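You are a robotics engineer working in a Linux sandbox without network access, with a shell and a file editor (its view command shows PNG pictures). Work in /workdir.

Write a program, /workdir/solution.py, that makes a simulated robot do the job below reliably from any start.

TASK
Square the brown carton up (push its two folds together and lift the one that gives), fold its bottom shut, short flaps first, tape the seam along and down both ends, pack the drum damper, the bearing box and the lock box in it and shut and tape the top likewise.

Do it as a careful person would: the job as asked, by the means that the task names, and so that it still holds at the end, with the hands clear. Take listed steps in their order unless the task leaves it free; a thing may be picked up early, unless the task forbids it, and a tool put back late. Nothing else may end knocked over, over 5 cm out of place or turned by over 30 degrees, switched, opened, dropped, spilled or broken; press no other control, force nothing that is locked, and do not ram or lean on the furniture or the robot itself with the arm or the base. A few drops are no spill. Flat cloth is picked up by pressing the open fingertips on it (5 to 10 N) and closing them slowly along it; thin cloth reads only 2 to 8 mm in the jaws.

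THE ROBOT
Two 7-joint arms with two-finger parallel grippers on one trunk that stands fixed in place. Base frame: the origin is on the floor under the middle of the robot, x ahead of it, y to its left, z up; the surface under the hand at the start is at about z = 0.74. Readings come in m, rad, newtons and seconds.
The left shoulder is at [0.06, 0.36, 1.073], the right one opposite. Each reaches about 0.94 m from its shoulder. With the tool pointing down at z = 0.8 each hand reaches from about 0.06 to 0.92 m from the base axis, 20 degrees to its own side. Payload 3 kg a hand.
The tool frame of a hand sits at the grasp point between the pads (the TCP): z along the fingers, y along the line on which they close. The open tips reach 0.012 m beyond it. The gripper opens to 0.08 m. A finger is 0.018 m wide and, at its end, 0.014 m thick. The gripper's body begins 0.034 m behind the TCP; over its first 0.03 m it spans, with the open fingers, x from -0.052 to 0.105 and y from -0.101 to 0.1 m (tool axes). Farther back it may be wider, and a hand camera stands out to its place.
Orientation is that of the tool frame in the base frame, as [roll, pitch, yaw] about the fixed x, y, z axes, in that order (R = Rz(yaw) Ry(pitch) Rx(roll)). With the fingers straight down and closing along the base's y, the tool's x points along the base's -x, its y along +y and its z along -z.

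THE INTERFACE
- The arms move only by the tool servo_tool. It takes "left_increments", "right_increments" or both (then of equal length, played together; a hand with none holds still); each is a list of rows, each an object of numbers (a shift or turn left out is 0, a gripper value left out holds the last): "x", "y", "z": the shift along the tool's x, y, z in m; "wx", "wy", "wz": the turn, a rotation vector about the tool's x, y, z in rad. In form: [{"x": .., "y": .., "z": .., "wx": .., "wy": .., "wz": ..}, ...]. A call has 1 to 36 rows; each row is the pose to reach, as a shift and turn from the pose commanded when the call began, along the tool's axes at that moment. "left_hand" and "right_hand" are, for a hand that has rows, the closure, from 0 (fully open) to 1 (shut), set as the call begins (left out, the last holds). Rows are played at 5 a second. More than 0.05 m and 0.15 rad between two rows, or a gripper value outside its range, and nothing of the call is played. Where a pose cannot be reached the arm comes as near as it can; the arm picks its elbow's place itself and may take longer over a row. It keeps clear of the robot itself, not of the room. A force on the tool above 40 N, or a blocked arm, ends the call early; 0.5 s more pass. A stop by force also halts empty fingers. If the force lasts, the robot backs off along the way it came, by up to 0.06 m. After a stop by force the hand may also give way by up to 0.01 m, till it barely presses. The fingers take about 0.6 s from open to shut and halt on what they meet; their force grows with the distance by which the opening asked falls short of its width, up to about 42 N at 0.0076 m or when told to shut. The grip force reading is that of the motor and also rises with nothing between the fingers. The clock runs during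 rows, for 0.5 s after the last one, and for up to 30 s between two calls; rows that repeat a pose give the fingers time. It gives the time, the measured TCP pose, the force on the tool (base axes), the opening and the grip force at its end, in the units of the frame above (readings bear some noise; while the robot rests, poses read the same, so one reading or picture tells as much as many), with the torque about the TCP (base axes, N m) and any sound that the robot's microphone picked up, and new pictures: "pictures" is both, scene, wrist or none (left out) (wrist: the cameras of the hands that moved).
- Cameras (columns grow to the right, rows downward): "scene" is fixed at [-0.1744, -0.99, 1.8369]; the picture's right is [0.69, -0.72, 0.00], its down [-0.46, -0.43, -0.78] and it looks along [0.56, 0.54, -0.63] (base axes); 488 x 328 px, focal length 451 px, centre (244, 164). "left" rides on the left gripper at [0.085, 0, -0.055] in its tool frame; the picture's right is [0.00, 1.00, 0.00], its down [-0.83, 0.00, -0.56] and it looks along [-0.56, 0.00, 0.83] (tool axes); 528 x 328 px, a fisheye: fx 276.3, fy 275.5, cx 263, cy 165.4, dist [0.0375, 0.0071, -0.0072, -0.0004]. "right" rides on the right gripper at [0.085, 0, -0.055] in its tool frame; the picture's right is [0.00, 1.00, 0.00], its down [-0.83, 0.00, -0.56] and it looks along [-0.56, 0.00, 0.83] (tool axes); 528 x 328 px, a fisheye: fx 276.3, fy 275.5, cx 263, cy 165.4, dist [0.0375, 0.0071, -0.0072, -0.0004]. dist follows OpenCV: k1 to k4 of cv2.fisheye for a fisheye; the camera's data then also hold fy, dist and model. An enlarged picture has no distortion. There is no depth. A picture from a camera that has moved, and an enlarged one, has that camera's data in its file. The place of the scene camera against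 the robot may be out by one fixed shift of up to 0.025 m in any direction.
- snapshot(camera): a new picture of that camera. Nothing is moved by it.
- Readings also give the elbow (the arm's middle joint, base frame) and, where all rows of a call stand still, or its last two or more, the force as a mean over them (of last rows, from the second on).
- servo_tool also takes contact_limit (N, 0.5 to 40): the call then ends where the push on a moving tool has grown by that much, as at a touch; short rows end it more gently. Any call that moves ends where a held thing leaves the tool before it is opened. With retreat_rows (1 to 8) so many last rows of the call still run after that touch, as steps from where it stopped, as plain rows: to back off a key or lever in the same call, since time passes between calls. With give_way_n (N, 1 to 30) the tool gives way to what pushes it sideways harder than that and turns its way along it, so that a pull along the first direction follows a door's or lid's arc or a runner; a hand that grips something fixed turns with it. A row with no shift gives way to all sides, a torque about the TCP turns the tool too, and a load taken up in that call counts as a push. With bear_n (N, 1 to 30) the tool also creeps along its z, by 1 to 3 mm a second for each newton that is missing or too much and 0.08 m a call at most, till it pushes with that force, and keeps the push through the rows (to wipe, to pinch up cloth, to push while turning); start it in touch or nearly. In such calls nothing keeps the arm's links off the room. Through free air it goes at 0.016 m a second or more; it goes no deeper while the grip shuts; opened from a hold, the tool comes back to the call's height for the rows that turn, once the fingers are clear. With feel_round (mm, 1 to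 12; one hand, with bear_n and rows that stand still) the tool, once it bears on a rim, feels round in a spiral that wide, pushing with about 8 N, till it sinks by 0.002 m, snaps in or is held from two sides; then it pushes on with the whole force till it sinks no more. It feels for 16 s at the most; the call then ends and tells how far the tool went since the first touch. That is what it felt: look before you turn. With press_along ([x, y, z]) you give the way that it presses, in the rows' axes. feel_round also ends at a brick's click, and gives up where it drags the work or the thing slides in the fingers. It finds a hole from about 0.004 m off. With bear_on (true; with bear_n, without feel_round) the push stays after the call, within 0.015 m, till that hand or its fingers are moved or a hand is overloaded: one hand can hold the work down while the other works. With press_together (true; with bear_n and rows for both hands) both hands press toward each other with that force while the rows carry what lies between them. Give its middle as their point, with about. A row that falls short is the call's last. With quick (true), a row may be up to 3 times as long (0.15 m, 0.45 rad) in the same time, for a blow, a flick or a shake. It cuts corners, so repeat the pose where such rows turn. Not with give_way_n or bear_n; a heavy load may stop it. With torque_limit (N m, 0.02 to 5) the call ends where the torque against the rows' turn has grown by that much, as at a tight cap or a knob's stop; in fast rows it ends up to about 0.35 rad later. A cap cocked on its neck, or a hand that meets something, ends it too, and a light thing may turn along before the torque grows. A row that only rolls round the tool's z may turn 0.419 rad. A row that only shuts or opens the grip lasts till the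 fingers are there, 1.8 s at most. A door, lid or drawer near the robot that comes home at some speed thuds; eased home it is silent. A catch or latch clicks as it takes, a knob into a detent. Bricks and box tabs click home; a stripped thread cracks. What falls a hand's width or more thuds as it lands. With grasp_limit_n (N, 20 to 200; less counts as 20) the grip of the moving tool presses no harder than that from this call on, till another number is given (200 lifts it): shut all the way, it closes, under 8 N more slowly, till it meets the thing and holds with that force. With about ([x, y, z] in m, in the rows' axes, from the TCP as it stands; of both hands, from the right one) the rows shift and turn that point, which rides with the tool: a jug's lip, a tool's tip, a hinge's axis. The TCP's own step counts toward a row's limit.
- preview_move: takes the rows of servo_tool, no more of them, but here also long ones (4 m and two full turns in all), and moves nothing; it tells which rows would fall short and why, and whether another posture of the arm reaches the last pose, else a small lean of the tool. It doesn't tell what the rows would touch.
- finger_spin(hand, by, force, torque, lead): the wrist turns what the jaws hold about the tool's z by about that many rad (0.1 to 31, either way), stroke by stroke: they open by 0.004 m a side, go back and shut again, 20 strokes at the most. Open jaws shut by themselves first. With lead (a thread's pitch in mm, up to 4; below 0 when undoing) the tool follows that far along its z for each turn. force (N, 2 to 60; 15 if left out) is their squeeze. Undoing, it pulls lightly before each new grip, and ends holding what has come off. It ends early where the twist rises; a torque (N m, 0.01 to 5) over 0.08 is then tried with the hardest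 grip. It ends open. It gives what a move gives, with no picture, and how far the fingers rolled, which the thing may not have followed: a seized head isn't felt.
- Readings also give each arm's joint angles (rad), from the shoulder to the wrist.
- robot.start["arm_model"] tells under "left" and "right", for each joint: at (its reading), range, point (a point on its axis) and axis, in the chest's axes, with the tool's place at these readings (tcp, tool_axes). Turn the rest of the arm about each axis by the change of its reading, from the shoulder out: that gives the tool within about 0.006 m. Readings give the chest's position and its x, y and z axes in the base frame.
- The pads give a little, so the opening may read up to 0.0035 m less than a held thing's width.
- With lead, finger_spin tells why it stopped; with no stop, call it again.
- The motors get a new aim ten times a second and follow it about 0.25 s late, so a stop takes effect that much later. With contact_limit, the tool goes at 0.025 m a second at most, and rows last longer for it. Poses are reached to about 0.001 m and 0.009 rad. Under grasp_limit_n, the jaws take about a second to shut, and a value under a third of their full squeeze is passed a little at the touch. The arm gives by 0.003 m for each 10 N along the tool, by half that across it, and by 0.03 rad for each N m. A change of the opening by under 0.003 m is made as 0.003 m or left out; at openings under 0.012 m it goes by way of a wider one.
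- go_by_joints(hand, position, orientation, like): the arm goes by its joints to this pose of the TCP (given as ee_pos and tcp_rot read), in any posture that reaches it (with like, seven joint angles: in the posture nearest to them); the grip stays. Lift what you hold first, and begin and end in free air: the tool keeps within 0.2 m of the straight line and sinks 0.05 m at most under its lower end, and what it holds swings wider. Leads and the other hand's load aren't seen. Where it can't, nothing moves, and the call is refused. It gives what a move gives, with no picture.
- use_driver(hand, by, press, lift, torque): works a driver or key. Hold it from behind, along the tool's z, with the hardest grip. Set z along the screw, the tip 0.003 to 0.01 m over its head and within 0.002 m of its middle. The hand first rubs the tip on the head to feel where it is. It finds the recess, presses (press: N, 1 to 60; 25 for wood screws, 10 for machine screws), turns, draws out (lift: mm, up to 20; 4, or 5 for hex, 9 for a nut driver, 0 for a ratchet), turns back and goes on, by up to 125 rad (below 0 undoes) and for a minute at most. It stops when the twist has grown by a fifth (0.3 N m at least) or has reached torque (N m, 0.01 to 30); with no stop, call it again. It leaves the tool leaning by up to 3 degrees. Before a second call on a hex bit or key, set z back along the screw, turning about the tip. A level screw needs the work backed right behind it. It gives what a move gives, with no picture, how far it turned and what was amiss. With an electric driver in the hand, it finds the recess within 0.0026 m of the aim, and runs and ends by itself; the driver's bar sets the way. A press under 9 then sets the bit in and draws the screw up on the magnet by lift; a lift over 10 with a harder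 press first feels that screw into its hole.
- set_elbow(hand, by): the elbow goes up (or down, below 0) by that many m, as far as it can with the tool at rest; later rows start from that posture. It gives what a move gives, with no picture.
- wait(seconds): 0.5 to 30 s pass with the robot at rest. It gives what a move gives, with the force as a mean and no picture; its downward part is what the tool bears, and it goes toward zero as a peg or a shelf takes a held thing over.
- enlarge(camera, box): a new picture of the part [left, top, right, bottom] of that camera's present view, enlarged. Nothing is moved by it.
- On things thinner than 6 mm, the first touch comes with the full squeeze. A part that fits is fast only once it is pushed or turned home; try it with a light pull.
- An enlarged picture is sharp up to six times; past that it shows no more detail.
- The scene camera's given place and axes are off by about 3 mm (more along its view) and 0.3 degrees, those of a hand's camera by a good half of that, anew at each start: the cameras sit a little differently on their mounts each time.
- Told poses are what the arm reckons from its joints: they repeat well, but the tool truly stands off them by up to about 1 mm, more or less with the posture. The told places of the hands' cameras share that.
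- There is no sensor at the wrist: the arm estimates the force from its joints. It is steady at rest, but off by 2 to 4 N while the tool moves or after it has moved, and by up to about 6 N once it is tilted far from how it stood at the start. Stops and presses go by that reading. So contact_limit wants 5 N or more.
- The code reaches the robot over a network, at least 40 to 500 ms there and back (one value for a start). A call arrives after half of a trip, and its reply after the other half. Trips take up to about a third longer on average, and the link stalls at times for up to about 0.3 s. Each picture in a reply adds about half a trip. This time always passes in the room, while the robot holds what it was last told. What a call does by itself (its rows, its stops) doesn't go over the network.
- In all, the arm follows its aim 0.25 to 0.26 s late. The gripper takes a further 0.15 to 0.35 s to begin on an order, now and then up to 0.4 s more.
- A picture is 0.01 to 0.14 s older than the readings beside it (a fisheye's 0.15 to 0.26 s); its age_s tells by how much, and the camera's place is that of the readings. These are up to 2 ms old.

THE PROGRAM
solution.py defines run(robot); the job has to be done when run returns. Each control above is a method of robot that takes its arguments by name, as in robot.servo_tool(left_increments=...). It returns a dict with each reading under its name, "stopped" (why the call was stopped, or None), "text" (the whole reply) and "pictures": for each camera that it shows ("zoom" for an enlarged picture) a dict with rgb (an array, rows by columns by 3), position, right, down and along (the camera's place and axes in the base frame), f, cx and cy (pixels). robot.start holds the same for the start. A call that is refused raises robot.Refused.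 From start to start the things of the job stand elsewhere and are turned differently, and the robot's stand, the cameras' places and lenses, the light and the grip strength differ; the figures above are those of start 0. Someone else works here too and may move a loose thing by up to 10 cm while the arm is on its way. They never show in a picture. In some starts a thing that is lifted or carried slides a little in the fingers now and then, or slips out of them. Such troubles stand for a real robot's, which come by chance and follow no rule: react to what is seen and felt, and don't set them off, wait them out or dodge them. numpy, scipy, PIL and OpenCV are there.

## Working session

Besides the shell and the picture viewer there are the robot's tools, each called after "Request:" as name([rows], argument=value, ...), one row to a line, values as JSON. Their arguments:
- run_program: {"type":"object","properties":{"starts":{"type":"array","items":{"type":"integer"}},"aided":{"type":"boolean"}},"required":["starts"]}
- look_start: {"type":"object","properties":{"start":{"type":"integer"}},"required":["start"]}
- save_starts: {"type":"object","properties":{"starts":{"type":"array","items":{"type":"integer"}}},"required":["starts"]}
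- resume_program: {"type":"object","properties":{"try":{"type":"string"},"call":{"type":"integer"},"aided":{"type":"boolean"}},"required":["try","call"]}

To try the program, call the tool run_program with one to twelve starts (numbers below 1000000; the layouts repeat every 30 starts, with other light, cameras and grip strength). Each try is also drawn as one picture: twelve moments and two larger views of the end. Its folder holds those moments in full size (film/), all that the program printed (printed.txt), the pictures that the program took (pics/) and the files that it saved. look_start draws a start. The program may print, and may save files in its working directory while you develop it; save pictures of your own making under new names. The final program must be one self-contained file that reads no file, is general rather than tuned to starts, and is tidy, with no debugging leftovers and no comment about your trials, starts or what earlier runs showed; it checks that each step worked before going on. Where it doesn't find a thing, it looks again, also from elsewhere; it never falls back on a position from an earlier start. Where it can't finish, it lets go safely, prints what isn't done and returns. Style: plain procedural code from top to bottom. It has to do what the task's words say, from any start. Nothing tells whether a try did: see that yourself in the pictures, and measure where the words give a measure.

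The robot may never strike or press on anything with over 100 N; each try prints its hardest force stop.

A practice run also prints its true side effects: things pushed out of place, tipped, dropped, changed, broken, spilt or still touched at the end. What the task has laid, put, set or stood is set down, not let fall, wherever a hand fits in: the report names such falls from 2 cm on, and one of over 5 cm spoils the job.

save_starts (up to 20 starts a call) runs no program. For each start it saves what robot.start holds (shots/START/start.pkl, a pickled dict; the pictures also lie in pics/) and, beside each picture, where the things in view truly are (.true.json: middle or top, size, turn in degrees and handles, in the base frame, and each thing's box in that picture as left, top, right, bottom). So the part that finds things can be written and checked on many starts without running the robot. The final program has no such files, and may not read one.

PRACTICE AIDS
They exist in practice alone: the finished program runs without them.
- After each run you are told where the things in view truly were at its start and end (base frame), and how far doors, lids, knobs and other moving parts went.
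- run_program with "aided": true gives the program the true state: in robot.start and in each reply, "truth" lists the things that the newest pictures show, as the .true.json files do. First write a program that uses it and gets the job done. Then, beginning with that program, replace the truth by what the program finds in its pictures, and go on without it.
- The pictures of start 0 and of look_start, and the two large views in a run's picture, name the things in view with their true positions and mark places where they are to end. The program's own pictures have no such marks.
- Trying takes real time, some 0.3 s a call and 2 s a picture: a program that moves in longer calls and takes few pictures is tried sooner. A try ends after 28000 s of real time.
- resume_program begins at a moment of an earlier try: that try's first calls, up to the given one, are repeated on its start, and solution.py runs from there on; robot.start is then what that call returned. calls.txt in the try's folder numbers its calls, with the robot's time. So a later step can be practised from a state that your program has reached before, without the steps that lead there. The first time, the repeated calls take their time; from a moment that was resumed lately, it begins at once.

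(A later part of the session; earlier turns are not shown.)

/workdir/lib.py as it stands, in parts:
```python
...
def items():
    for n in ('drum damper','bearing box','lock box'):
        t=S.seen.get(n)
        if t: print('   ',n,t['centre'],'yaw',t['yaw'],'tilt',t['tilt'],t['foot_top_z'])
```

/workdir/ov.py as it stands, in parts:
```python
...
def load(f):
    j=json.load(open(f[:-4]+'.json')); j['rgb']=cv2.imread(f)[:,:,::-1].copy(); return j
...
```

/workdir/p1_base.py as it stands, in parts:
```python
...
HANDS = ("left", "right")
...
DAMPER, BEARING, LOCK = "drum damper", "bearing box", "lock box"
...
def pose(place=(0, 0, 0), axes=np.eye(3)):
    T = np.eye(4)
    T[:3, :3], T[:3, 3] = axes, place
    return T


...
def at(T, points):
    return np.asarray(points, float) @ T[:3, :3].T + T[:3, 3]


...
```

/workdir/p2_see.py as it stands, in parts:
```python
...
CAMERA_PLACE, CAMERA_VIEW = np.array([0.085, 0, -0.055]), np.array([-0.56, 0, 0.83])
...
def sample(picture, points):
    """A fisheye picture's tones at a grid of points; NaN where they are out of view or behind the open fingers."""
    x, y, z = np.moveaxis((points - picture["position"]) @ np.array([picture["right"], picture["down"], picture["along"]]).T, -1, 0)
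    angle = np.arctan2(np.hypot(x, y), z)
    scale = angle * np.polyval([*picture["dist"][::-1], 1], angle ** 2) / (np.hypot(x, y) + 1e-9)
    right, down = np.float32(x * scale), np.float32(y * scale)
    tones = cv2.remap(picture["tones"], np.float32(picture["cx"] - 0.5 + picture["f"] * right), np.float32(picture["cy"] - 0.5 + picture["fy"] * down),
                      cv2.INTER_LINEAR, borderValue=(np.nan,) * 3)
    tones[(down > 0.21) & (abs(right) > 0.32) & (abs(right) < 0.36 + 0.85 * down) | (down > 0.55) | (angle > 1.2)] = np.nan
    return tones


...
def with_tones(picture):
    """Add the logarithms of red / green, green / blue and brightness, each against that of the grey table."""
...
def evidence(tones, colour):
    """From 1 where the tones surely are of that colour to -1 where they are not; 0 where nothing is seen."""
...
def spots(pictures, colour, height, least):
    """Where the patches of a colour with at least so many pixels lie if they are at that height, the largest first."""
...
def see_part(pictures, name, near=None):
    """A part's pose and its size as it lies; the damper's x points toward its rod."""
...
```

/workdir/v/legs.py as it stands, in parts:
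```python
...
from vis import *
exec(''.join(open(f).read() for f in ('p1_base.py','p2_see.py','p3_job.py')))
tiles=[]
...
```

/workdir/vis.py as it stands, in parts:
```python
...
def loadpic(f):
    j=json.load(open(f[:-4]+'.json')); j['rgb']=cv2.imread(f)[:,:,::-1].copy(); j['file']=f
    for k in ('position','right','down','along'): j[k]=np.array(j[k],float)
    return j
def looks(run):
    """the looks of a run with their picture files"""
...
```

View /workdir/m.png

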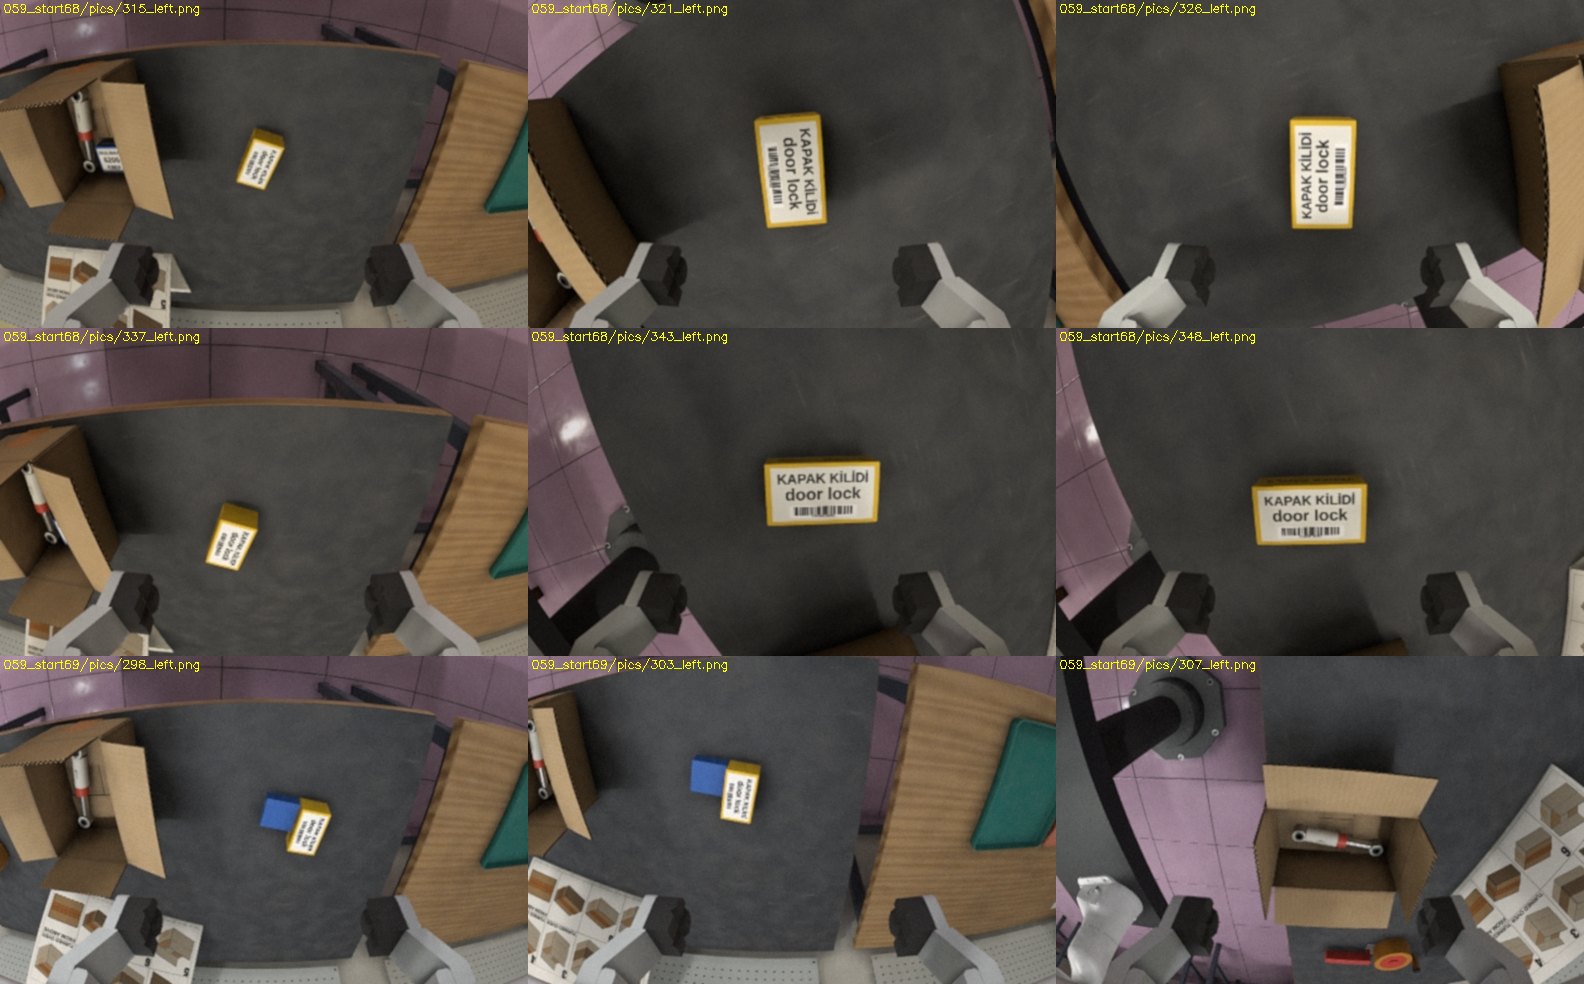

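```bash
cd /workdir && cat > dbg.py <<'E'
from vis import *
import copy,time
exec(''.join(open(f).read() for f in ('p1_base.py','p2_see.py','p3_job.py')))
def pics(l):
    out=[loadpic(f) for f in l['files']]
    for h,p in zip(l['hands'],out): p['position']=at(np.array(l['tools'][HANDS.index(h)]),CAMERA_PLACE)
    return [with_tones(p) for p in out]
def L(run,call): return next(l for l in looks(run) if l['call']==call)
E
python3 - <<'E'
from dbg import *
import dbg
_fit=dbg.fit
def f(*a):
    r=_fit(*a); print('   ',np.round(r[0],3),round(r[1],4),round(r[2],2)); return r
dbg.fit=f
tiles=[]
for c in (278,282,293,298,303):
    l=L('059_start68',c); p=pics(l); print(c,[np.round(s,3) for s in spots(p,'yellow',0.759,15)])
    v=dbg.see_part(p,LOCK); print(v and (v.size,v.pose[:2,3]))
    e=evidence(p[0]['tones'],'part'); y=evidence(p[0]['tones'],'yellow')
    tiles.append(np.vstack([np.uint8(127+127*e),np.uint8(127+127*y)])[:,130:400])
cv2.imwrite('m.png',np.hstack(tiles))
E
```

```text
278 [array([0.718, 0.195, 0.759])]
    [  0.723   0.193 158.8  ] 0.0874 0.39
    [  0.723   0.198 160.   ] 0.074 0.5
    [ 0.721  0.194 68.1  ] 0.072 0.36
((0.09, 0.038, 0.05), array([0.72303056, 0.19788844]))
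282 [array([0.725, 0.192, 0.759])]
    [  0.723   0.194 160.   ] 0.0893 0.42
    [  0.725   0.194 161.3  ] 0.0755 0.33
    [ 0.728  0.191 70.   ] 0.0738 0.28
None
293 [array([0.694, 0.199, 0.759])]
    [  0.723   0.191 -23.1  ] 0.0313 0.7
    [  0.718   0.192 -32.5  ] 0.0294 0.71
    [  0.694   0.196 157.8  ] 0.0305 0.88
((0.038, 0.05, 0.09), array([0.69440651, 0.19649263]))
298 [array([0.723, 0.195, 0.759])]
    [  0.72    0.192 161.2  ] 0.0942 0.55
    [  0.723   0.195 162.2  ] 0.0857 0.36
    [ 0.731  0.201 68.7  ] 0.0698 0.71
((0.09, 0.05, 0.038), array([0.72008647, 0.1919468 ]))
303 [array([0.725, 0.198, 0.759])]
    [  0.723   0.191 158.1  ] 0.0935 0.49
    [  0.723   0.192 158.1  ] 0.0871 0.36
    [ 0.735  0.203 70.   ] 0.0652 0.54
((0.038, 0.05, 0.09), array([0.73486329, 0.20340331]))
```

View /workdir/m.png

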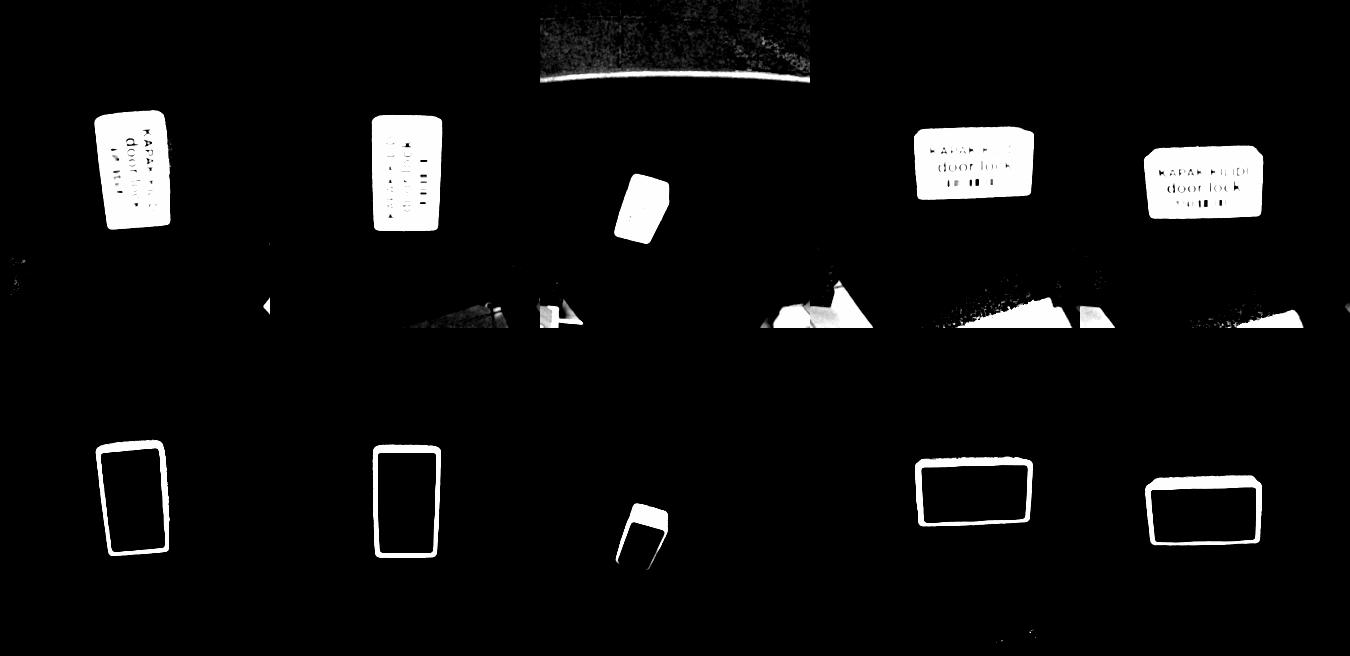

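```bash
cd /workdir && sed -n '/#22/,/#49/p' runs/059_start63/moves.txt | cut -c1-170; cat v/mover.py | head -30; python3 v/mover.py | tail -40
```

```text
import json,glob,sys,numpy as np
for d in sorted(sum([glob.glob('runs/%s_start*'%r) for r in sys.argv[1:]],[])):
    try: L=json.load(open(d+'/looks.json'))
    except: continue
    mv=open(d+'/moves.txt').read().split('\n'); last={}; out=[]
    for l in L:
        for n,t in l['truth'].items():
            if t and n in ('drum damper','bearing box','lock box','red tape gun','brown carton'):
                if n in last:
                    c0,p=last[n]; dd=np.linalg.norm(np.subtract(t['centre'],p))
                    if dd>0.02:
                        between={m.split()[2].split(':')[0] for m in mv if m.startswith('#') and c0<int(m.split()[0][1:])<=l['call']}
                        touch={'brown carton':{'slide_flat_carton','lift_fold','quarter_turn','carry_by_flap'},'red tape gun':{'grip_gun'}}.get(n,{'set_down','lower_into_carton'})
                        if not between&touch: out.append('%s %.0fmm #%d-%d %s'%(n,dd*1e3,c0,l['call'],l['step'][:14]))
                last[n]=(l['call'],t['centre'])
    print(d[5:],out)
```

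```bash
cd /workdir && cat fake.py | head -90; grep -h "lock box true" runs/0[45]*_start12/seen.txt runs/0[45]*_start42/seen.txt | head
```

```text
import sys,json,copy,numpy as np
from kin import fk,ik,M
import kin
src=''.join(open(f).read() for f in ('p1_base.py','p2_see.py','p3_job.py'))
g={}; exec(compile(src,'job','exec'),g); globals().update(g)
LO,HI=np.array(M['left']['range']).T
def follow(h,q,B,null=None):
    A=fk(h,q); d,a=apart(A,B); n=max(1,int(np.ceil(max(d/0.02,a/4))))
    for j in range(n):
        T=blend(A,B,(j+1)/n)
        for k in range(3):
            C,P,W=fk(h,q,True)
            e=np.r_[T[:3,3]-C[:3,3],0.3*Rotation.from_matrix(T[:3,:3]@C[:3,:3].T).as_rotvec()]
            J=np.vstack([np.cross(W,C[:3,3]-P).T,0.3*W.T])
            free=np.ones(7)
            for r in range(2):
                Jp=(J*free).T@np.linalg.inv((J*free)@J.T+1e-5*np.eye(6)); dq=Jp@e
                hit=(q+dq<LO)|(q+dq>HI)
                if not hit.any(): break
                free[hit]=0
            if null is not None: dq+=(np.eye(7)-Jp@J)@null(q)
            q=np.clip(q+dq*min(1,0.3/max(abs(dq).max(),1e-9)),LO,HI)
    return q
import os; TRACE=os.environ.get('TRACE')
class Fake:
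    class Refused(Exception): pass
    def __init__(s):
        s.q={h:np.array(M[h]['at']) for h in HANDS}; s.cmd={h:fk(h,s.q[h]) for h in HANDS}; s.w={h:0.08 for h in HANDS}; s.t=0; s.start=s.reply(); s.worst={}
    def reply(s):
        r=dict(stopped=None,text='heard: '+('rip snap' if getattr(s,'cut',0) else 'rip rip'),time=s.t)
        for h in HANDS:
            T=s.cmd[h]; r.update({h+'_ee_pos':T[:3,3],h+'_tcp_rot':Rotation.from_matrix(T[:3,:3]).as_euler('xyz'),h+'_contact_force':np.array([0,10*SIDE[h],0]),h+'_gripper_width':s.w[h],h+'_gripper_force':30,h+'_joint angles':s.q[h]})
        return r
    def servo_tool(s,**k):
        fr=sys._getframe(1)
        while fr.f_code.co_name in ('move','play','go','travel','roll','set_jaws','lift_to'): fr=fr.f_back
        s.cut=fr.f_code.co_name=='lay_tape' and 'lean' in fr.f_locals
        where='%s:%d'%(fr.f_code.co_name,fr.f_lineno-OFF); n=0
        for h in HANDS:
            if h+'_hand' in k:
                s.w[h]=0.08*(1-k[h+'_hand'])
                if s.w[h]==0: s.w[h]={'grip_gun':0.022,'carry_by_flap':0.003}.get(fr.f_code.co_name,PARTS.get(fr.f_locals.get('name'),(0,0))[1])
            A=s.cmd[h]; rows=k.get(h+'_increments',[]); n=max(n,len(rows)); bad=None
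            for r in rows:
                B=A@pose([r['x'],r['y'],r['z']],Rotation.from_rotvec([r['wx'],r['wy'],r['wz']]).as_matrix())
                d,a=apart(s.cmd[h],B); assert d<=0.05 and a<=8.59,(where,d,a)
                q0=s.q[h]; q=s.q[h]=follow(h,q0,B); s.cmd[h]=B
                m=np.minimum(q-LO-0.45*(np.arange(7)==3),HI-q); T,P,W=fk(h,q,True); e=apart(T,B)[0]; jump=abs(q-q0).max()
                low=hand_points(B,s.w[h])[:,2].min()-TABLE; arm=min(P[3][2]-0.07,P[4][2]-0.06)-TABLE
                sc=min(m.min()-0.12,(0.002-e)*100,0.4-jump,(arm-0.06)*5)
                if sc<0 and (bad is None or sc<bad[0]): bad=(sc,'%s %s q%d margin %.2f err %.3f jump %.2f arm %.2f'%(where,h,m.argmin()+1,m.min(),e,jump,arm),np.round(q,2).tolist(),np.round(B[:3,3],3).tolist())
            if rows and TRACE and where.startswith(TRACE): print('      T',where,h,np.round(s.q[h],2).tolist())
            if bad: print('   ',*bad[1:])
        s.t+=n*0.2+0.7; return s.reply()
    def go_by_joints(s,hand,position,orientation,like):
        q0=s.q[hand]; s.q[hand]=follow(hand,np.array(like),pose(position,Rotation.from_euler('xyz',orientation).as_matrix()))
        if TRACE: print('      J',hand,np.round(q0,2),np.round(like,2),np.round(s.q[hand],2))
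        s.t+=2; return s.reply()
    def set_elbow(s,hand,by):
        for i in range(40): s.q[hand]=follow(hand,s.q[hand],s.cmd[hand],lambda q:np.array([0,0,-0.1*np.clip(q[2],-.5,.5),0,0,0,0]))
        s.t+=2; return s.reply()
OFF=len((open('p1_base.py').read()+open('p2_see.py').read()).split('\n'))-1
def trial(flat,parts,gun,edge=0.545,left=0.485,last=99):
    r=Fake(); g['look']=lambda hands=HANDS:[None]
    def table(p): S.edge=edge; S.left_edge=left
    g['see_table']=table; g['see_slide']=lambda p:0.0
    st={'n':0}
    def see_flat(p):
        st['n']+=1
        return on_table(*flat[:2],flat[2]+90)@pose([0,-0.075,0]) if st['n']<3 else on_table(S.spot[0],S.spot[1]-0.075)
    g['see_flat']=see_flat; g['see_gun']=lambda p:on_table(*gun)
    g['see_part']=lambda p,name,near=None: near or SimpleNamespace(name=name,size=PARTS[name],pose=on_table(*parts[list(PARTS).index(name)]))
    g['see_carton']=lambda p,c:c; g['see_inside']=lambda p,n:True; g['see_tape']=lambda p:True
    def named(n,f):
        def h():
            if last!=99 and n.startswith('packing'): S.carton=SimpleNamespace(pose=pose([0.66,-0.08,0.7925]),shear=0,short=0,long=[-70,-70],lower=90)
            f()
            if n.startswith('clearing'): print('   staged',[(np.round(p.pose[:2,3],2).tolist(),round(bearing_of(p.pose[:3,0]))) for p in S.parts.values()])
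        return h
    steps=STEPS; g['STEPS']=[(n,named(n,f)) for i,(n,f) in enumerate(STEPS) if last==99 or i in last]
    if last!=99: S.carton=SimpleNamespace(pose=pose([0.66,-0.08,0.7925]),shear=0,short=0,long=[-70,-70],lower=90)
    g['run'](r); print('   time',round(r.t))
L={0:((.75,-.13,-108),[(.66,.07,12),(.70,.17,-73),(.86,.17,8)],(.84,-.57,10)),
1:((.74,-.18,-121),[(.71,.01,-8),(.69,.2,-69),(.84,.21,-35)],(.75,-.52,-8)),
3:((.67,-.14,-85),[(.8,.06,2),(.72,.18,-51),(.91,.15,-16)],(.84,-.54,24),0.587),
6:((.69,-.17,-63),[(.76,.06,-41),(.61,.15,-84),(.79,.18,-11)],(.76,-.5,6)),
10:((.72,-.1,-112),[(.74,.06,-6),(.6,.1,-89),(.69,.23,-33)],(.73,-.56,17)),
12:((.73,-.17,-83),[(.67,.03,7),(.63,.16,-90),(.9,.09,-24)],(.78,-.6,-5)),
18:((.71,-.17,-97),[(.75,.07,-37),(.6,.06,-100),(.75,.21,-23)],(.78,-.6,-5)),
19:((.65,-.23,-64),[(.67,-.07,6),(.66,.09,-50),(.87,-.05,-1)],(.78,-.62,-5),0.545,0.38)}
   part #4 lock box true [0.899, 0.088] -24 err [-1.1, 1.6] mm -3.5 deg
   part #20 lock box true [0.899, 0.088] -24 err [-2.2, 2.3] mm -2.2 deg
   part #249 lock box true [0.754, 0.22] 0 err [-0.5, -1.5] mm 0.0 deg
```

```bash
cd /workdir && grep -n "" runs/059_start63/moves.txt | sed -n 18,48p | cut -c1-150; python3 - <<'E'
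import json,glob,numpy as np
for d in sorted(glob.glob('runs/0[4-9]*_start*')):
    try: L=json.load(open(d+'/looks.json'))
    except: continue
    mv=open(d+'/moves.txt').read().split('\n'); last={}
    for l in L:
        for n,t in l['truth'].items():
            if t and n in ('drum damper','bearing box','lock box','red tape gun','brown carton'):
                if n in last:
                    c0,p,y0=last[n]; dd=np.linalg.norm(np.subtract(t['centre'],p))
                    if dd>0.02:
                        between={m.split()[2].split(':')[0] for m in mv if m.startswith('#') and c0<int(m.split()[0][1:])<=l['call']}
                        touch={'brown carton':{'slide_flat_carton','lift_fold','quarter_turn','carry_by_flap'},'red tape gun':{'grip_gun'}}.get(n,{'set_down','lower_into_carton'})
                        if not between&touch: print(d[5:],n,np.round(p[:2],3),y0,'->',np.round(t['centre'][:2],3),t['yaw'],'reach %.3f %.3f'%tuple(np.linalg.norm(np.subtract(q,[.06,.36,1.073])) for q in (p,t['centre'])),l['step'][:10],c0,l['call'])
                last[n]=(l['call'],t['centre'],t['yaw'])
E
```

```text
18:#23 t40 pick_up:707 l [0.871, 0.1563, 0.807] F[0.0, 0.0, -1.0] w0.0720
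19:#24 t43 pick_up:708 l [0.8707, 0.1564, 0.7663] F[2.0, 2.0, 0.0] w0.0720
20:#25 t45 set_jaws:219 l [0.8708, 0.1565, 0.7664] F[2.0, 2.0, 0.0] w0.0490
21:#26 t46 set_down:731 l [0.8401, 0.1941, 0.8211] F[1.0, 1.0, -2.0] w0.0000 stopped in row 4 (left hand): the held thing left the tool; the commanded
22:#27 t48 lift_to:244 l [0.8397, 0.194, 0.9996] F[1.0, 1.0, -0.0] w0.0000
23:#28 t50 stand_by:563 r [0.6304, -0.2694, 1.0996] F[-0.0, -2.0, -2.0] w0.0799
24:#29 t56 search_part:680 l [0.5504, 0.2011, 1.1] F[2.0, 0.0, -0.0] w0.0796
25:#33 t60 make_ready:751 r [0.6302, -0.4401, 1.1002] F[1.0, -0.0, -0.0] w0.0799
26:#34 t66 pick_up:696 l [0.8679, 0.1629, 0.9101] F[1.0, -0.0, 0.0] w0.0796
27:#37 t70 pick_up:707 l [0.8775, 0.1568, 0.807] F[-1.0, 1.0, 1.0] w0.0715
28:#38 t72 pick_up:708 l [0.8769, 0.1568, 0.7657] F[-0.0, 1.0, 0.0] w0.0715
29:#39 t74 set_jaws:219 l [0.8769, 0.1569, 0.7658] F[-0.0, 1.0, 0.0] w0.0000
30:#40 t77 set_jaws:219 l [0.8769, 0.1569, 0.7658] F[-0.0, 1.0, 0.0] w0.0718
31:#41 t79 lift_to:244 l [0.8769, 0.1574, 1.0001] F[1.0, 1.0, -0.0] w0.0718
32:#42 t80 stand_by:563 r [0.6295, -0.2695, 1.0995] F[-1.0, -1.0, -1.0] w0.0799
33:#43 t87 search_part:680 l [0.5502, 0.2008, 1.1003] F[0.0, 1.0, -1.0] w0.0799
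34:#47 t92 make_ready:751 l [0.6308, 0.2806, 1.1002] F[0.0, 1.0, 1.0] w0.0799
35:#48 t93 back_off:249 l [0.63, 0.2875, 1.1695] F[0.0, 2.0, -1.0] w0.0799 r [0.63, -0.276, 1.1693] F[1.0, 0.0, -2.0] w0.0799
36:#49 t94 let_go:1373 l [0.6298, 0.2876, 1.1691] F[0.0, 2.0, -1.0] w0.0799 r [0.6299, -0.276, 1.1695] F[0.0, 0.0, -2.0] w0.0799
041_start6 brown carton [ 0.663 -0.005] -179.0 -> [ 0.652 -0.003] -89.0 reach 0.735 0.730 taping the 188 191
041_start6 drum damper [0.725 0.31 ] 0.0 -> [ 0.662 -0.116] -10.0 reach 0.740 0.828 packing th 222 226
041_start6 bearing box [0.725 0.4  ] 0.0 -> [ 0.708 -0.067] 92.0 reach 0.740 0.837 packing th 240 244
041_start6 lock box [0.791 0.185] -11.0 -> [ 0.634 -0.065] 0.0 reach 0.815 0.777 packing th 258 262
045_start0 drum damper [0.657 0.073] 12.0 -> [0.726 0.31 ] 1.0 reach 0.736 0.741 clearing a 4 12
045_start0 brown carton [ 0.751 -0.132] -108.0 -> [ 0.663 -0.079] -90.0 reach 0.911 0.816 squaring t 36 50
045_start0 brown carton [ 0.572 -0.079] -90.0 -> [ 0.661 -0.002] -180.0 reach 0.705 0.732 folding th 88 97
045_start0 drum damper [0.726 0.31 ] 1.0 -> [ 0.661 -0.117] -10.0 reach 0.741 0.828 packing th 199 203
045_start0 bearing box [0.725 0.401] 0.0 -> [ 0.706 -0.062] 92.0 reach 0.740 0.833 packing th 217 221
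045_start0 lock box [0.725 0.221] 0.0 -> [ 0.633 -0.062] 0.0 reach 0.748 0.775 packing th 235 239
045_start10 drum damper [0.742 0.062] -6.0 -> [0.665 0.34 ] 0.0 reach 0.810 0.685 clearing a 4 8
045_start10 brown carton [ 0.722 -0.096] -112.0 -> [ 0.661 -0.078] -90.0 reach 0.869 0.814 squaring t 21 34
045_start10 brown carton [ 0.572 -0.078] -91.0 -> [ 0.662 -0.003] -180.0 reach 0.705 0.733 folding th 72 81
045_start10 drum damper [0.665 0.34 ] 0.0 -> [ 0.659 -0.112] -10.0 reach 0.685 0.824 packing th 184 188
045_start10 bearing box [0.816 0.25 ] 0.0 -> [ 0.701 -0.063] -89.0 reach 0.829 0.830 packing th 202 206
045_start10 lock box [0.689 0.234] -33.0 -> [ 0.647 -0.064] 178.0 reach 0.714 0.782 packing th 248 252
045_start12 drum damper [0.674 0.031] 7.0 -> [0.725 0.31 ] 0.0 reach 0.767 0.740 clearing a 4 12
045_start12 brown carton [ 0.734 -0.173] -83.0 -> [ 0.659 -0.081] -90.0 reach 0.921 0.814 squaring t 37 50
045_start12 brown carton [ 0.574 -0.081] -90.0 -> [ 0.66  -0.002] -180.0 reach 0.708 0.731 folding th 88 97
045_start3 drum damper [0.797 0.063] 2.0 -> [0.725 0.31 ] 0.0 reach 0.857 0.740 clearing a 4 12
045_start3 brown carton [ 0.672 -0.145] -85.0 -> [ 0.662 -0.081] -90.0 reach 0.860 0.816 squaring t 37 50
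045_start3 brown carton [ 0.572 -0.08 ] -89.0 -> [ 0.662 -0.004] 180.0 reach 0.707 0.733 folding th 88 97
045_start3 brown carton [ 0.663 -0.008] -179.0 -> [ 0.651 -0.003] -89.0 reach 0.736 0.729 taping the 168 171
045_start3 drum damper [0.725 0.31 ] 0.0 -> [ 0.66  -0.116] -7.0 reach 0.740 0.827 packing th 202 206
045_start3 bearing box [0.785 0.19 ] 0.0 -> [ 0.704 -0.068] -179.0 reach 0.811 0.835 packing th 220 224
045_start3 lock box [0.726 0.4  ] -1.0 -> [ 0.64  -0.066] -1.0 reach 0.737 0.777 packing th 239 243
047_start1 drum damper [0.715 0.014] -8.0 -> [0.693 0.31 ] 0.0 reach 0.807 0.711 clearing a 5 10
047_start1 brown carton [ 0.572 -0.08 ] -90.0 -> [ 0.662 -0.003] 180.0 reach 0.706 0.733 folding th 85 94
047_start1 drum damper [0.693 0.31 ] 0.0 -> [ 0.661 -0.115] -9.0 reach 0.711 0.827 packing th 200 204
047_start1 bearing box [0.724 0.4  ] -1.0 -> [ 0.705 -0.067] 91.0 reach 0.739 0.834 packing th 218 222
047_start1 lock box [0.727 0.22 ] 0.0 -> [0.646 0.139] 12.0 reach 0.750 0.701 packing th 236 240
047_start1 lock box [0.646 0.139] 12.0 -> [0.695 0.31 ] 0.0 reach 0.701 0.710 packing th 256 261
047_start12 drum damper [0.674 0.031] 7.0 -> [0.725 0.31 ] 0.0 reach 0.767 0.740 clearing a 4 12
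047_start12 brown carton [ 0.734 -0.173] -83.0 -> [ 0.66  -0.081] -90.0 reach 0.921 0.815 squaring t 37 50
047_start12 brown carton [ 0.573 -0.079] -90.0 -> [ 0.66  -0.002] -180.0 reach 0.706 0.731 folding th 88 97
047_start12 drum damper [0.725 0.31 ] 0.0 -> [ 0.661 -0.114] -10.0 reach 0.740 0.827 packing th 222 226
047_start12 bearing box [0.726 0.385] 3.0 -> [ 0.706 -0.065] 91.0 reach 0.740 0.835 packing th 260 264
047_start12 lock box [0.756 0.221] 0.0 -> [ 0.643 -0.066] 0.0 reach 0.776 0.779 packing th 278 282
047_start12 brown carton [ 0.661 -0.006] -2.0 -> [0.328 0.031] -170.0 reach 0.758 1.064 taping the 367 383
047_start2 drum damper [0.714 0.029] 2.0 -> [0.723 0.31 ] 0.0 reach 0.800 0.738 clearing a 5 14
047_start2 brown carton [ 0.671 -0.129] -80.0 -> [ 0.662 -0.082] -90.0 reach 0.850 0.817 squaring t 26 40
047_start2 brown carton [ 0.572 -0.08 ] -89.0 -> [ 0.663 -0.004] 180.0 reach 0.706 0.734 folding th 78 87
047_start2 brown carton [ 0.666 -0.004] -177.0 -> [ 0.655 -0.003] -90.0 reach 0.737 0.732 taping the 159 162
047_start2 drum damper [0.723 0.31 ] 0.0 -> [ 0.657 -0.113] -10.0 reach 0.738 0.823 packing th 193 197
047_start2 bearing box [0.663 0.214] -69.0 -> [ 0.702 -0.063] 92.0 reach 0.699 0.830 packing th 211 215
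047_start2 lock box [0.715 0.399] -1.0 -> [ 0.629 -0.061] -1.0 reach 0.727 0.772 packing th 251 255
047_start2 red tape gun [ 0.783 -0.555] -9.0 -> [ 0.751 -0.58 ] 12.0 reach 1.205 1.206 taping the 184 293
047_start2 drum damper [ 0.657 -0.115] -11.0 -> [ 0.34 -0.1 ] 168.0 reach 0.824 1.180 taping the 302 305
047_start2 bearing box [ 0.711 -0.067] 88.0 -> [ 0.298 -0.004] 32.0 reach 0.839 1.139 taping the 302 305
047_start2 lock box [ 0.631 -0.063] -2.0 -> [ 0.392 -0.023] 176.0 reach 0.774 1.162 taping the 302 305
047_start2 red tape gun [ 0.751 -0.58 ] 12.0 -> [ 0.791 -0.557] -9.0 reach 1.206 1.211 taping the 302 305
047_start2 brown carton [ 0.655 -0.004] -2.0 -> [0.37  0.032] 172.0 reach 0.752 1.116 taping the 293 305
047_start4 drum damper [0.747 0.044] -24.0 -> [0.725 0.311] 0.0 reach 0.821 0.740 clearing a 4 10
047_start4 brown carton [ 0.695 -0.17 ] -105.0 -> [ 0.659 -0.08 ] -89.0 reach 0.891 0.814 squaring t 10 23
047_start4 brown carton [ 0.573 -0.078] -91.0 -> [ 0.661 -0.002] -180.0 reach 0.706 0.732 folding th 61 70
047_start4 drum damper [0.725 0.311] 0.0 -> [ 0.661 -0.114] -8.0 reach 0.740 0.827 packing th 178 182
047_start4 bearing box [0.67  0.167] -118.0 -> [ 0.705 -0.064] -178.0 reach 0.716 0.833 packing th 196 200
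047_start4 lock box [0.836 0.206] -10.0 -> [ 0.649 -0.065] -1.0 reach 0.851 0.784 packing th 242 246
047_start4 red tape gun [ 0.784 -0.529] -2.0 -> [ 0.755 -0.53 ] -3.0 reach 1.186 1.169 taping the 169 284
047_start4 brown carton [ 0.677 -0.004] -2.0 -> [0.353 0.059] 152.0 reach 0.770 1.081 taping the 294 297
047_start4 drum damper [ 0.678 -0.116] -9.0 -> [ 0.31  -0.055] 167.0 reach 0.840 1.134 taping the 294 297
047_start4 bearing box [ 0.723 -0.066] -179.0 -> [ 0.3   -0.005] 8.0 reach 0.848 1.113 taping the 294 297
047_start4 lock box [ 0.65  -0.066] -1.0 -> [0.381 0.008] 149.0 reach 0.785 1.138 taping the 294 297
047_start4 red tape gun [ 0.755 -0.53 ] -3.0 -> [ 0.79 -0.53] -2.0 reach 1.169 1.191 taping the 294 297
048_start1 drum damper [0.715 0.014] -8.0 -> [0.693 0.31 ] 0.0 reach 0.807 0.711 clearing a 5 10
048_start1 brown carton [ 0.74  -0.182] -121.0 -> [ 0.666 -0.08 ] -90.0 reach 0.930 0.819 squaring t 34 47
048_start1 brown carton [ 0.571 -0.079] -90.0 -> [ 0.661 -0.003] -180.0 reach 0.705 0.732 folding th 85 94
048_start1 brown carton [ 0.662 -0.007] -177.0 -> [ 0.652 -0.002] -91.0 reach 0.735 0.729 taping the 171 174
048_start1 drum damper [0.693 0.31 ] 0.0 -> [ 0.661 -0.114] -9.0 reach 0.711 0.827 packing th 205 209
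048_start1 bearing box [0.724 0.4  ] 0.0 -> [ 0.706 -0.063] 92.0 reach 0.739 0.834 packing th 223 227
048_start1 lock box [0.726 0.22 ] 0.0 -> [ 0.634 -0.063] 0.0 reach 0.750 0.776 packing th 241 245
048_start4 drum damper [0.747 0.044] -24.0 -> [0.726 0.311] 0.0 reach 0.821 0.741 clearing a 4 10
048_start4 brown carton [ 0.695 -0.17 ] -105.0 -> [ 0.659 -0.08 ] -89.0 reach 0.891 0.814 squaring t 10 23
048_start4 brown carton [ 0.573 -0.079] -90.0 -> [ 0.66  -0.003] -180.0 reach 0.706 0.731 folding th 61 70
048_start4 drum damper [0.726 0.311] 0.0 -> [ 0.654 -0.137] -3.0 reach 0.741 0.835 packing th 182 186
048_start4 bearing box [0.67  0.167] -118.0 -> [ 0.705 -0.064] -179.0 reach 0.716 0.833 packing th 200 204
048_start4 lock box [0.835 0.206] -10.0 -> [ 0.633 -0.063] 0.0 reach 0.850 0.776 packing th 218 222
048_start5 drum damper [0.727 0.02 ] -15.0 -> [0.727 0.37 ] -1.0 reach 0.814 0.740 clearing a 4 9
048_start5 brown carton [ 0.701 -0.161] -85.0 -> [ 0.661 -0.081] -90.0 reach 0.890 0.816 squaring t 21 34
048_start5 brown carton [ 0.573 -0.078] -91.0 -> [ 0.661 -0.002] -180.0 reach 0.706 0.732 folding th 72 81
048_start5 red tape gun [ 0.769 -0.51 ] 25.0 -> [ 0.982 -0.176] 174.0 reach 1.163 1.097 taping the 72 112
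048_start7 drum damper [0.707 0.069] -24.0 -> [0.725 0.311] 0.0 reach 0.778 0.740 clearing a 4 12
048_start7 brown carton [ 0.699 -0.175] -110.0 -> [ 0.664 -0.081] -91.0 reach 0.897 0.818 squaring t 36 49
048_start7 brown carton [ 0.573 -0.077] -90.0 -> [ 0.66  -0.003] -180.0 reach 0.705 0.731 folding th 87 96
048_start7 drum damper [0.725 0.311] 0.0 -> [ 0.658 -0.115] -8.0 reach 0.740 0.825 packing th 207 211
048_start7 bearing box [0.725 0.402] 0.0 -> [ 0.704 -0.061] 92.0 reach 0.740 0.831 packing th 225 229
048_start7 lock box [0.757 0.223] 0.0 -> [0.711 0.178] 1.0 reach 0.777 0.745 packing th 270 274
048_start7 lock box [0.711 0.178] 1.0 -> [ 0.646 -0.064] 0.0 reach 0.745 0.781 packing th 282 286
049_start13 red tape gun [ 0.834 -0.081] -11.0 -> [ 0.833 -0.081] -23.0 reach 0.901 0.892 taping the 122 126
049_start13 red tape gun [ 0.833 -0.081] -23.0 -> [ 0.828 -0.564] -11.0 reach 0.892 1.239 taping the 126 159
049_start19 red tape gun [ 0.833 -0.083] -22.0 -> [ 0.834 -0.082] -36.0 reach 0.901 0.894 taping the 134 138
049_start19 red tape gun [ 0.834 -0.082] -36.0 -> [ 0.845 -0.611] 3.0 reach 0.894 1.285 taping the 138 173
049_start3 red tape gun [ 0.85  -0.085] -13.0 -> [ 0.85  -0.086] -24.0 reach 0.917 0.910 taping the 133 137
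049_start3 red tape gun [ 0.85  -0.086] -24.0 -> [ 0.831 -0.539] 24.0 reach 0.910 1.223 taping the 137 175
049_start5 red tape gun [ 0.833 -0.077] -10.0 -> [ 0.833 -0.078] -21.0 reach 0.897 0.890 taping the 121 125
049_start5 red tape gun [ 0.833 -0.078] -21.0 -> [ 0.772 -0.509] 26.0 reach 0.890 1.164 taping the 125 162
054_start14 red tape gun [ 0.833 -0.076] -9.0 -> [ 0.833 -0.076] -13.0 reach 0.897 0.890 taping the 111 115
054_start14 red tape gun [ 0.833 -0.076] -13.0 -> [ 0.799 -0.551] 9.0 reach 0.890 1.212 taping the 115 150
054_start14 red tape gun [ 0.831 -0.081] -27.0 -> [ 0.801 -0.55 ] 8.0 reach 0.899 1.212 taping the 280 314
054_start15 red tape gun [ 0.832 -0.086] -12.0 -> [ 0.831 -0.086] -18.0 reach 0.901 0.893 taping the 121 125
054_start15 red tape gun [ 0.831 -0.086] -18.0 -> [ 0.776 -0.575] 17.0 reach 0.893 1.216 taping the 125 159
054_start15 red tape gun [ 0.828 -0.086] -20.0 -> [ 0.777 -0.573] 17.0 reach 0.898 1.215 taping the 290 324
054_start16 red tape gun [ 0.836 -0.082] -10.0 -> [ 0.836 -0.082] -13.0 reach 0.902 0.895 taping the 134 138
054_start16 red tape gun [ 0.836 -0.082] -13.0 -> [ 0.816 -0.576] -4.0 reach 0.895 1.241 taping the 138 174
054_start16 red tape gun [ 0.833 -0.086] -20.0 -> [ 0.822 -0.578] -3.0 reach 0.902 1.246 taping the 303 341
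054_start17 red tape gun [ 0.833 -0.08 ] -11.0 -> [ 0.833 -0.08 ] -21.0 reach 0.899 0.892 taping the 110 114
054_start17 red tape gun [ 0.833 -0.08 ] -21.0 -> [ 0.737 -0.539] 3.0 reach 0.892 1.166 taping the 114 148
054_start17 bearing box [0.707 0.2  ] -97.0 -> [0.635 0.156] -95.0 reach 0.740 0.689 packing th 209 218
054_start17 red tape gun [ 0.828 -0.086] -31.0 -> [ 0.737 -0.537] 3.0 reach 0.899 1.164 taping the 304 336
055_start32 red tape gun [ 0.833 -0.08 ] -14.0 -> [ 0.832 -0.079] -20.0 reach 0.899 0.890 taping the 123 127
055_start32 red tape gun [ 0.832 -0.079] -20.0 -> [ 0.787 -0.555] -10.0 reach 0.890 1.208 taping the 127 163
055_start35 red tape gun [ 0.832 -0.078] -5.0 -> [ 0.832 -0.078] -14.0 reach 0.897 0.890 taping the 122 126
055_start35 red tape gun [ 0.832 -0.078] -14.0 -> [ 0.77  -0.507] 26.0 reach 0.890 1.161 taping the 126 161
055_start35 bearing box [0.601 0.281] -91.0 -> [0.589 0.357] -91.0 reach 0.634 0.619 packing th 221 230
055_start35 red tape gun [ 0.832 -0.088] -26.0 -> [ 0.77  -0.506] 26.0 reach 0.903 1.160 taping the 303 335
055_start36 red tape gun [ 0.668 -0.269] -9.0 -> [ 0.762 -0.497] 7.0 reach 0.905 1.149 taping the 119 126
055_start36 red tape gun [ 0.833 -0.069] -13.0 -> [ 0.833 -0.07 ] -22.0 reach 0.894 0.887 taping the 138 142
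055_start36 red tape gun [ 0.833 -0.07 ] -22.0 -> [ 0.763 -0.497] 7.0 reach 0.887 1.149 taping the 142 178
055_start36 red tape gun [ 0.845 -0.074] -16.0 -> [ 0.845 -0.074] -28.0 reach 0.907 0.899 taping the 208 212
055_start36 red tape gun [ 0.845 -0.074] -28.0 -> [ 0.761 -0.496] 6.0 reach 0.899 1.147 taping the 212 248
055_start36 red tape gun [ 0.844 -0.067] -12.0 -> [ 0.844 -0.067] -23.0 reach 0.902 0.895 taping the 278 282
055_start36 red tape gun [ 0.844 -0.067] -23.0 -> [ 0.763 -0.496] 7.0 reach 0.895 1.149 taping the 282 318
055_start36 red tape gun [ 0.854 -0.062] -9.0 -> [ 0.854 -0.062] -21.0 reach 0.909 0.901 taping the 346 350
055_start36 red tape gun [ 0.854 -0.062] -21.0 -> [ 0.761 -0.498] 6.0 reach 0.901 1.149 taping the 350 386
055_start36 red tape gun [ 0.851 -0.056] -10.0 -> [ 0.85  -0.057] -18.0 reach 0.903 0.895 taping the 414 418
055_start36 red tape gun [ 0.85  -0.057] -18.0 -> [ 0.763 -0.497] 7.0 reach 0.895 1.149 taping the 418 453
055_start38 red tape gun [ 0.834 -0.078] -7.0 -> [ 0.833 -0.08 ] -14.0 reach 0.899 0.891 taping the 134 138
055_start38 red tape gun [ 0.833 -0.08 ] -14.0 -> [ 0.772 -0.548] -10.0 reach 0.891 1.193 taping the 138 173
055_start38 red tape gun [ 0.83  -0.083] -16.0 -> [ 0.776 -0.547] -10.0 reach 0.899 1.195 taping the 302 338
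055_start39 red tape gun [ 0.832 -0.081] -14.0 -> [ 0.831 -0.081] -21.0 reach 0.899 0.890 taping the 123 127
055_start39 red tape gun [ 0.831 -0.081] -21.0 -> [ 0.851 -0.552] -10.0 reach 0.890 1.245 taping the 127 162
055_start39 red tape gun [ 0.829 -0.082] -17.0 -> [ 0.794 -0.541] -10.0 reach 0.897 1.201 taping the 304 339
055_start42 red tape gun [ 0.833 -0.085] -14.0 -> [ 0.832 -0.084] -25.0 reach 0.902 0.893 taping the 134 138
055_start42 red tape gun [ 0.832 -0.084] -25.0 -> [ 0.773 -0.564] -6.0 reach 0.893 1.206 taping the 138 170
055_start42 red tape gun [ 0.83 -0.08] -27.0 -> [ 0.775 -0.565] -6.0 reach 0.898 1.208 taping the 299 334
055_start48 bearing box [0.597 0.061] -100.0 -> [0.582 0.01 ] -104.0 reach 0.693 0.706 clearing a 8 16
055_start48 red tape gun [ 0.833 -0.079] -10.0 -> [ 0.833 -0.079] -15.0 reach 0.899 0.891 taping the 144 148
055_start48 red tape gun [ 0.833 -0.079] -15.0 -> [ 0.751 -0.554] 28.0 reach 0.891 1.185 taping the 148 185
055_start48 red tape gun [ 0.829 -0.084] -23.0 -> [ 0.753 -0.552] 29.0 reach 0.898 1.185 taping the 313 348
057_start30 red tape gun [ 0.833 -0.082] -17.0 -> [ 0.832 -0.082] -31.0 reach 0.901 0.892 taping the 135 139
057_start30 red tape gun [ 0.832 -0.082] -31.0 -> [ 0.83  -0.576] 10.0 reach 0.892 1.250 taping the 139 181
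057_start30 red tape gun [ 0.827 -0.085] -30.0 -> [ 0.83  -0.575] 10.0 reach 0.898 1.249 taping the 331 364
057_start31 red tape gun [ 0.833 -0.076] -1.0 -> [ 0.832 -0.076] -4.0 reach 0.897 0.889 taping the 131 135
057_start31 red tape gun [ 0.832 -0.076] -4.0 -> [ 0.754 -0.517] -6.0 reach 0.889 1.159 taping the 135 170
057_start31 red tape gun [ 0.826 -0.083] -8.0 -> [ 0.759 -0.518] -6.0 reach 0.895 1.163 taping the 297 333
057_start34 red tape gun [ 0.837 -0.079] -11.0 -> [ 0.837 -0.079] -22.0 reach 0.903 0.895 taping the 109 113
057_start34 red tape gun [ 0.837 -0.079] -22.0 -> [ 0.784 -0.528] -1.0 reach 0.895 1.185 taping the 113 152
057_start34 red tape gun [ 0.829 -0.088] -32.0 -> [ 0.781 -0.53 ] -1.0 reach 0.901 1.185 taping the 282 315
057_start36 red tape gun [ 0.833 -0.067] -10.0 -> [ 0.833 -0.068] -19.0 reach 0.893 0.886 taping the 122 126
057_start36 red tape gun [ 0.833 -0.068] -19.0 -> [ 0.762 -0.497] 7.0 reach 0.886 1.149 taping the 126 161
057_start36 red tape gun [ 0.827 -0.071] -30.0 -> [ 0.763 -0.494] 7.0 reach 0.890 1.147 taping the 374 412
057_start37 lock box [0.796 0.163] -8.0 -> [0.877 0.138] -9.0 reach 0.824 0.903 clearing a 20 30
057_start37 red tape gun [ 0.828 -0.08 ] -15.0 -> [ 0.827 -0.08 ] -25.0 reach 0.895 0.886 taping the 149 153
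057_start37 red tape gun [ 0.827 -0.08 ] -25.0 -> [ 0.865 -0.552] -15.0 reach 0.886 1.254 taping the 153 188
057_start37 red tape gun [ 0.827 -0.085] -28.0 -> [ 0.868 -0.551] -14.0 reach 0.897 1.255 taping the 319 356
057_start41 red tape gun [ 0.826 -0.055] -10.0 -> [ 0.826 -0.054] -19.0 reach 0.881 0.873 taping the 133 137
057_start41 red tape gun [ 0.826 -0.054] -19.0 -> [ 0.822 -0.487] 17.0 reach 0.873 1.179 taping the 137 174
057_start41 red tape gun [ 0.823 -0.061] -26.0 -> [ 0.823 -0.487] 17.0 reach 0.882 1.180 taping the 303 339
057_start49 red tape gun [ 0.833 -0.08 ] -12.0 -> [ 0.832 -0.079] -23.0 reach 0.899 0.890 taping the 138 142
057_start49 red tape gun [ 0.832 -0.079] -23.0 -> [ 0.844 -0.613] 2.0 reach 0.890 1.286 taping the 142 177
057_start49 red tape gun [ 0.826 -0.088] -25.0 -> [ 0.845 -0.611] 3.0 reach 0.898 1.285 taping the 306 340
058_start34 red tape gun [ 0.835 -0.078] -10.0 -> [ 0.834 -0.079] -18.0 reach 0.901 0.892 taping the 109 113
058_start34 red tape gun [ 0.834 -0.079] -18.0 -> [ 0.783 -0.53 ] -1.0 reach 0.892 1.186 taping the 113 160
059_start60 bearing box [0.701 0.172] -73.0 -> [0.749 0.203] -78.0 reach 0.741 0.776 clearing a 20 30
059_start60 red tape gun [ 0.833 -0.081] -7.0 -> [ 0.833 -0.081] -16.0 reach 0.900 0.892 taping the 123 127
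059_start60 red tape gun [ 0.833 -0.081] -16.0 -> [ 0.834 -0.574] 10.0 reach 0.892 1.251 taping the 127 171
059_start60 red tape gun [ 0.828 -0.079] -11.0 -> [ 0.835 -0.572] 10.0 reach 0.895 1.250 taping the 311 350
059_start60 red tape gun [ 0.831 -0.084] -19.0 -> [ 0.834 -0.573] 10.0 reach 0.901 1.250 taping the 383 420
059_start60 red tape gun [ 0.83  -0.082] -12.0 -> [ 0.835 -0.571] 10.0 reach 0.899 1.249 taping the 454 497
059_start62 brown carton [ 0.656 -0.003] -180.0 -> [ 0.655 -0.053] -178.0 reach 0.728 0.753 folding th 91 113
059_start62 red tape gun [ 0.836 -0.117] -9.0 -> [ 0.835 -0.116] -18.0 reach 0.921 0.912 taping the 142 146
059_start62 red tape gun [ 0.835 -0.116] -18.0 -> [ 0.784 -0.554] -10.0 reach 0.912 1.205 taping the 146 189
059_start62 red tape gun [ 0.832 -0.086] -28.0 -> [ 0.785 -0.552] -10.0 reach 0.902 1.204 taping the 329 370
059_start63 lock box [0.894 0.152] -16.0 -> [0.948 0.223] -15.0 reach 0.915 0.952 clearing a 36 46
059_start65 red tape gun [ 0.831 -0.075] -7.0 -> [ 0.831 -0.075] -16.0 reach 0.895 0.887 taping the 123 127
059_start65 red tape gun [ 0.831 -0.075] -16.0 -> [ 0.772 -0.505] 26.0 reach 0.887 1.161 taping the 127 169
059_start65 red tape gun [ 0.826 -0.08 ] -26.0 -> [ 0.773 -0.501] 26.0 reach 0.894 1.158 taping the 309 349
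059_start68 red tape gun [ 0.832 -0.078] -11.0 -> [ 0.831 -0.078] -20.0 reach 0.898 0.889 taping the 128 132
059_start68 red tape gun [ 0.831 -0.078] -20.0 -> [ 0.77  -0.552] -11.0 reach 0.889 1.195 taping the 132 178
059_start69 red tape gun [ 0.833 -0.08 ] -10.0 -> [ 0.833 -0.08 ] -24.0 reach 0.899 0.891 taping the 123 127
059_start69 red tape gun [ 0.833 -0.08 ] -24.0 -> [ 0.794 -0.54 ] -10.0 reach 0.891 1.200 taping the 127 170
059_start70 red tape gun [ 0.835 -0.081] -15.0 -> [ 0.835 -0.082] -26.0 reach 0.902 0.894 taping the 121 125
059_start70 red tape gun [ 0.835 -0.082] -26.0 -> [ 0.73  -0.561] 17.0 reach 0.894 1.179 taping the 125 169
059_start70 red tape gun [ 0.826 -0.082] -23.0 -> [ 0.731 -0.559] 17.0 reach 0.895 1.178 taping the 310 348
```

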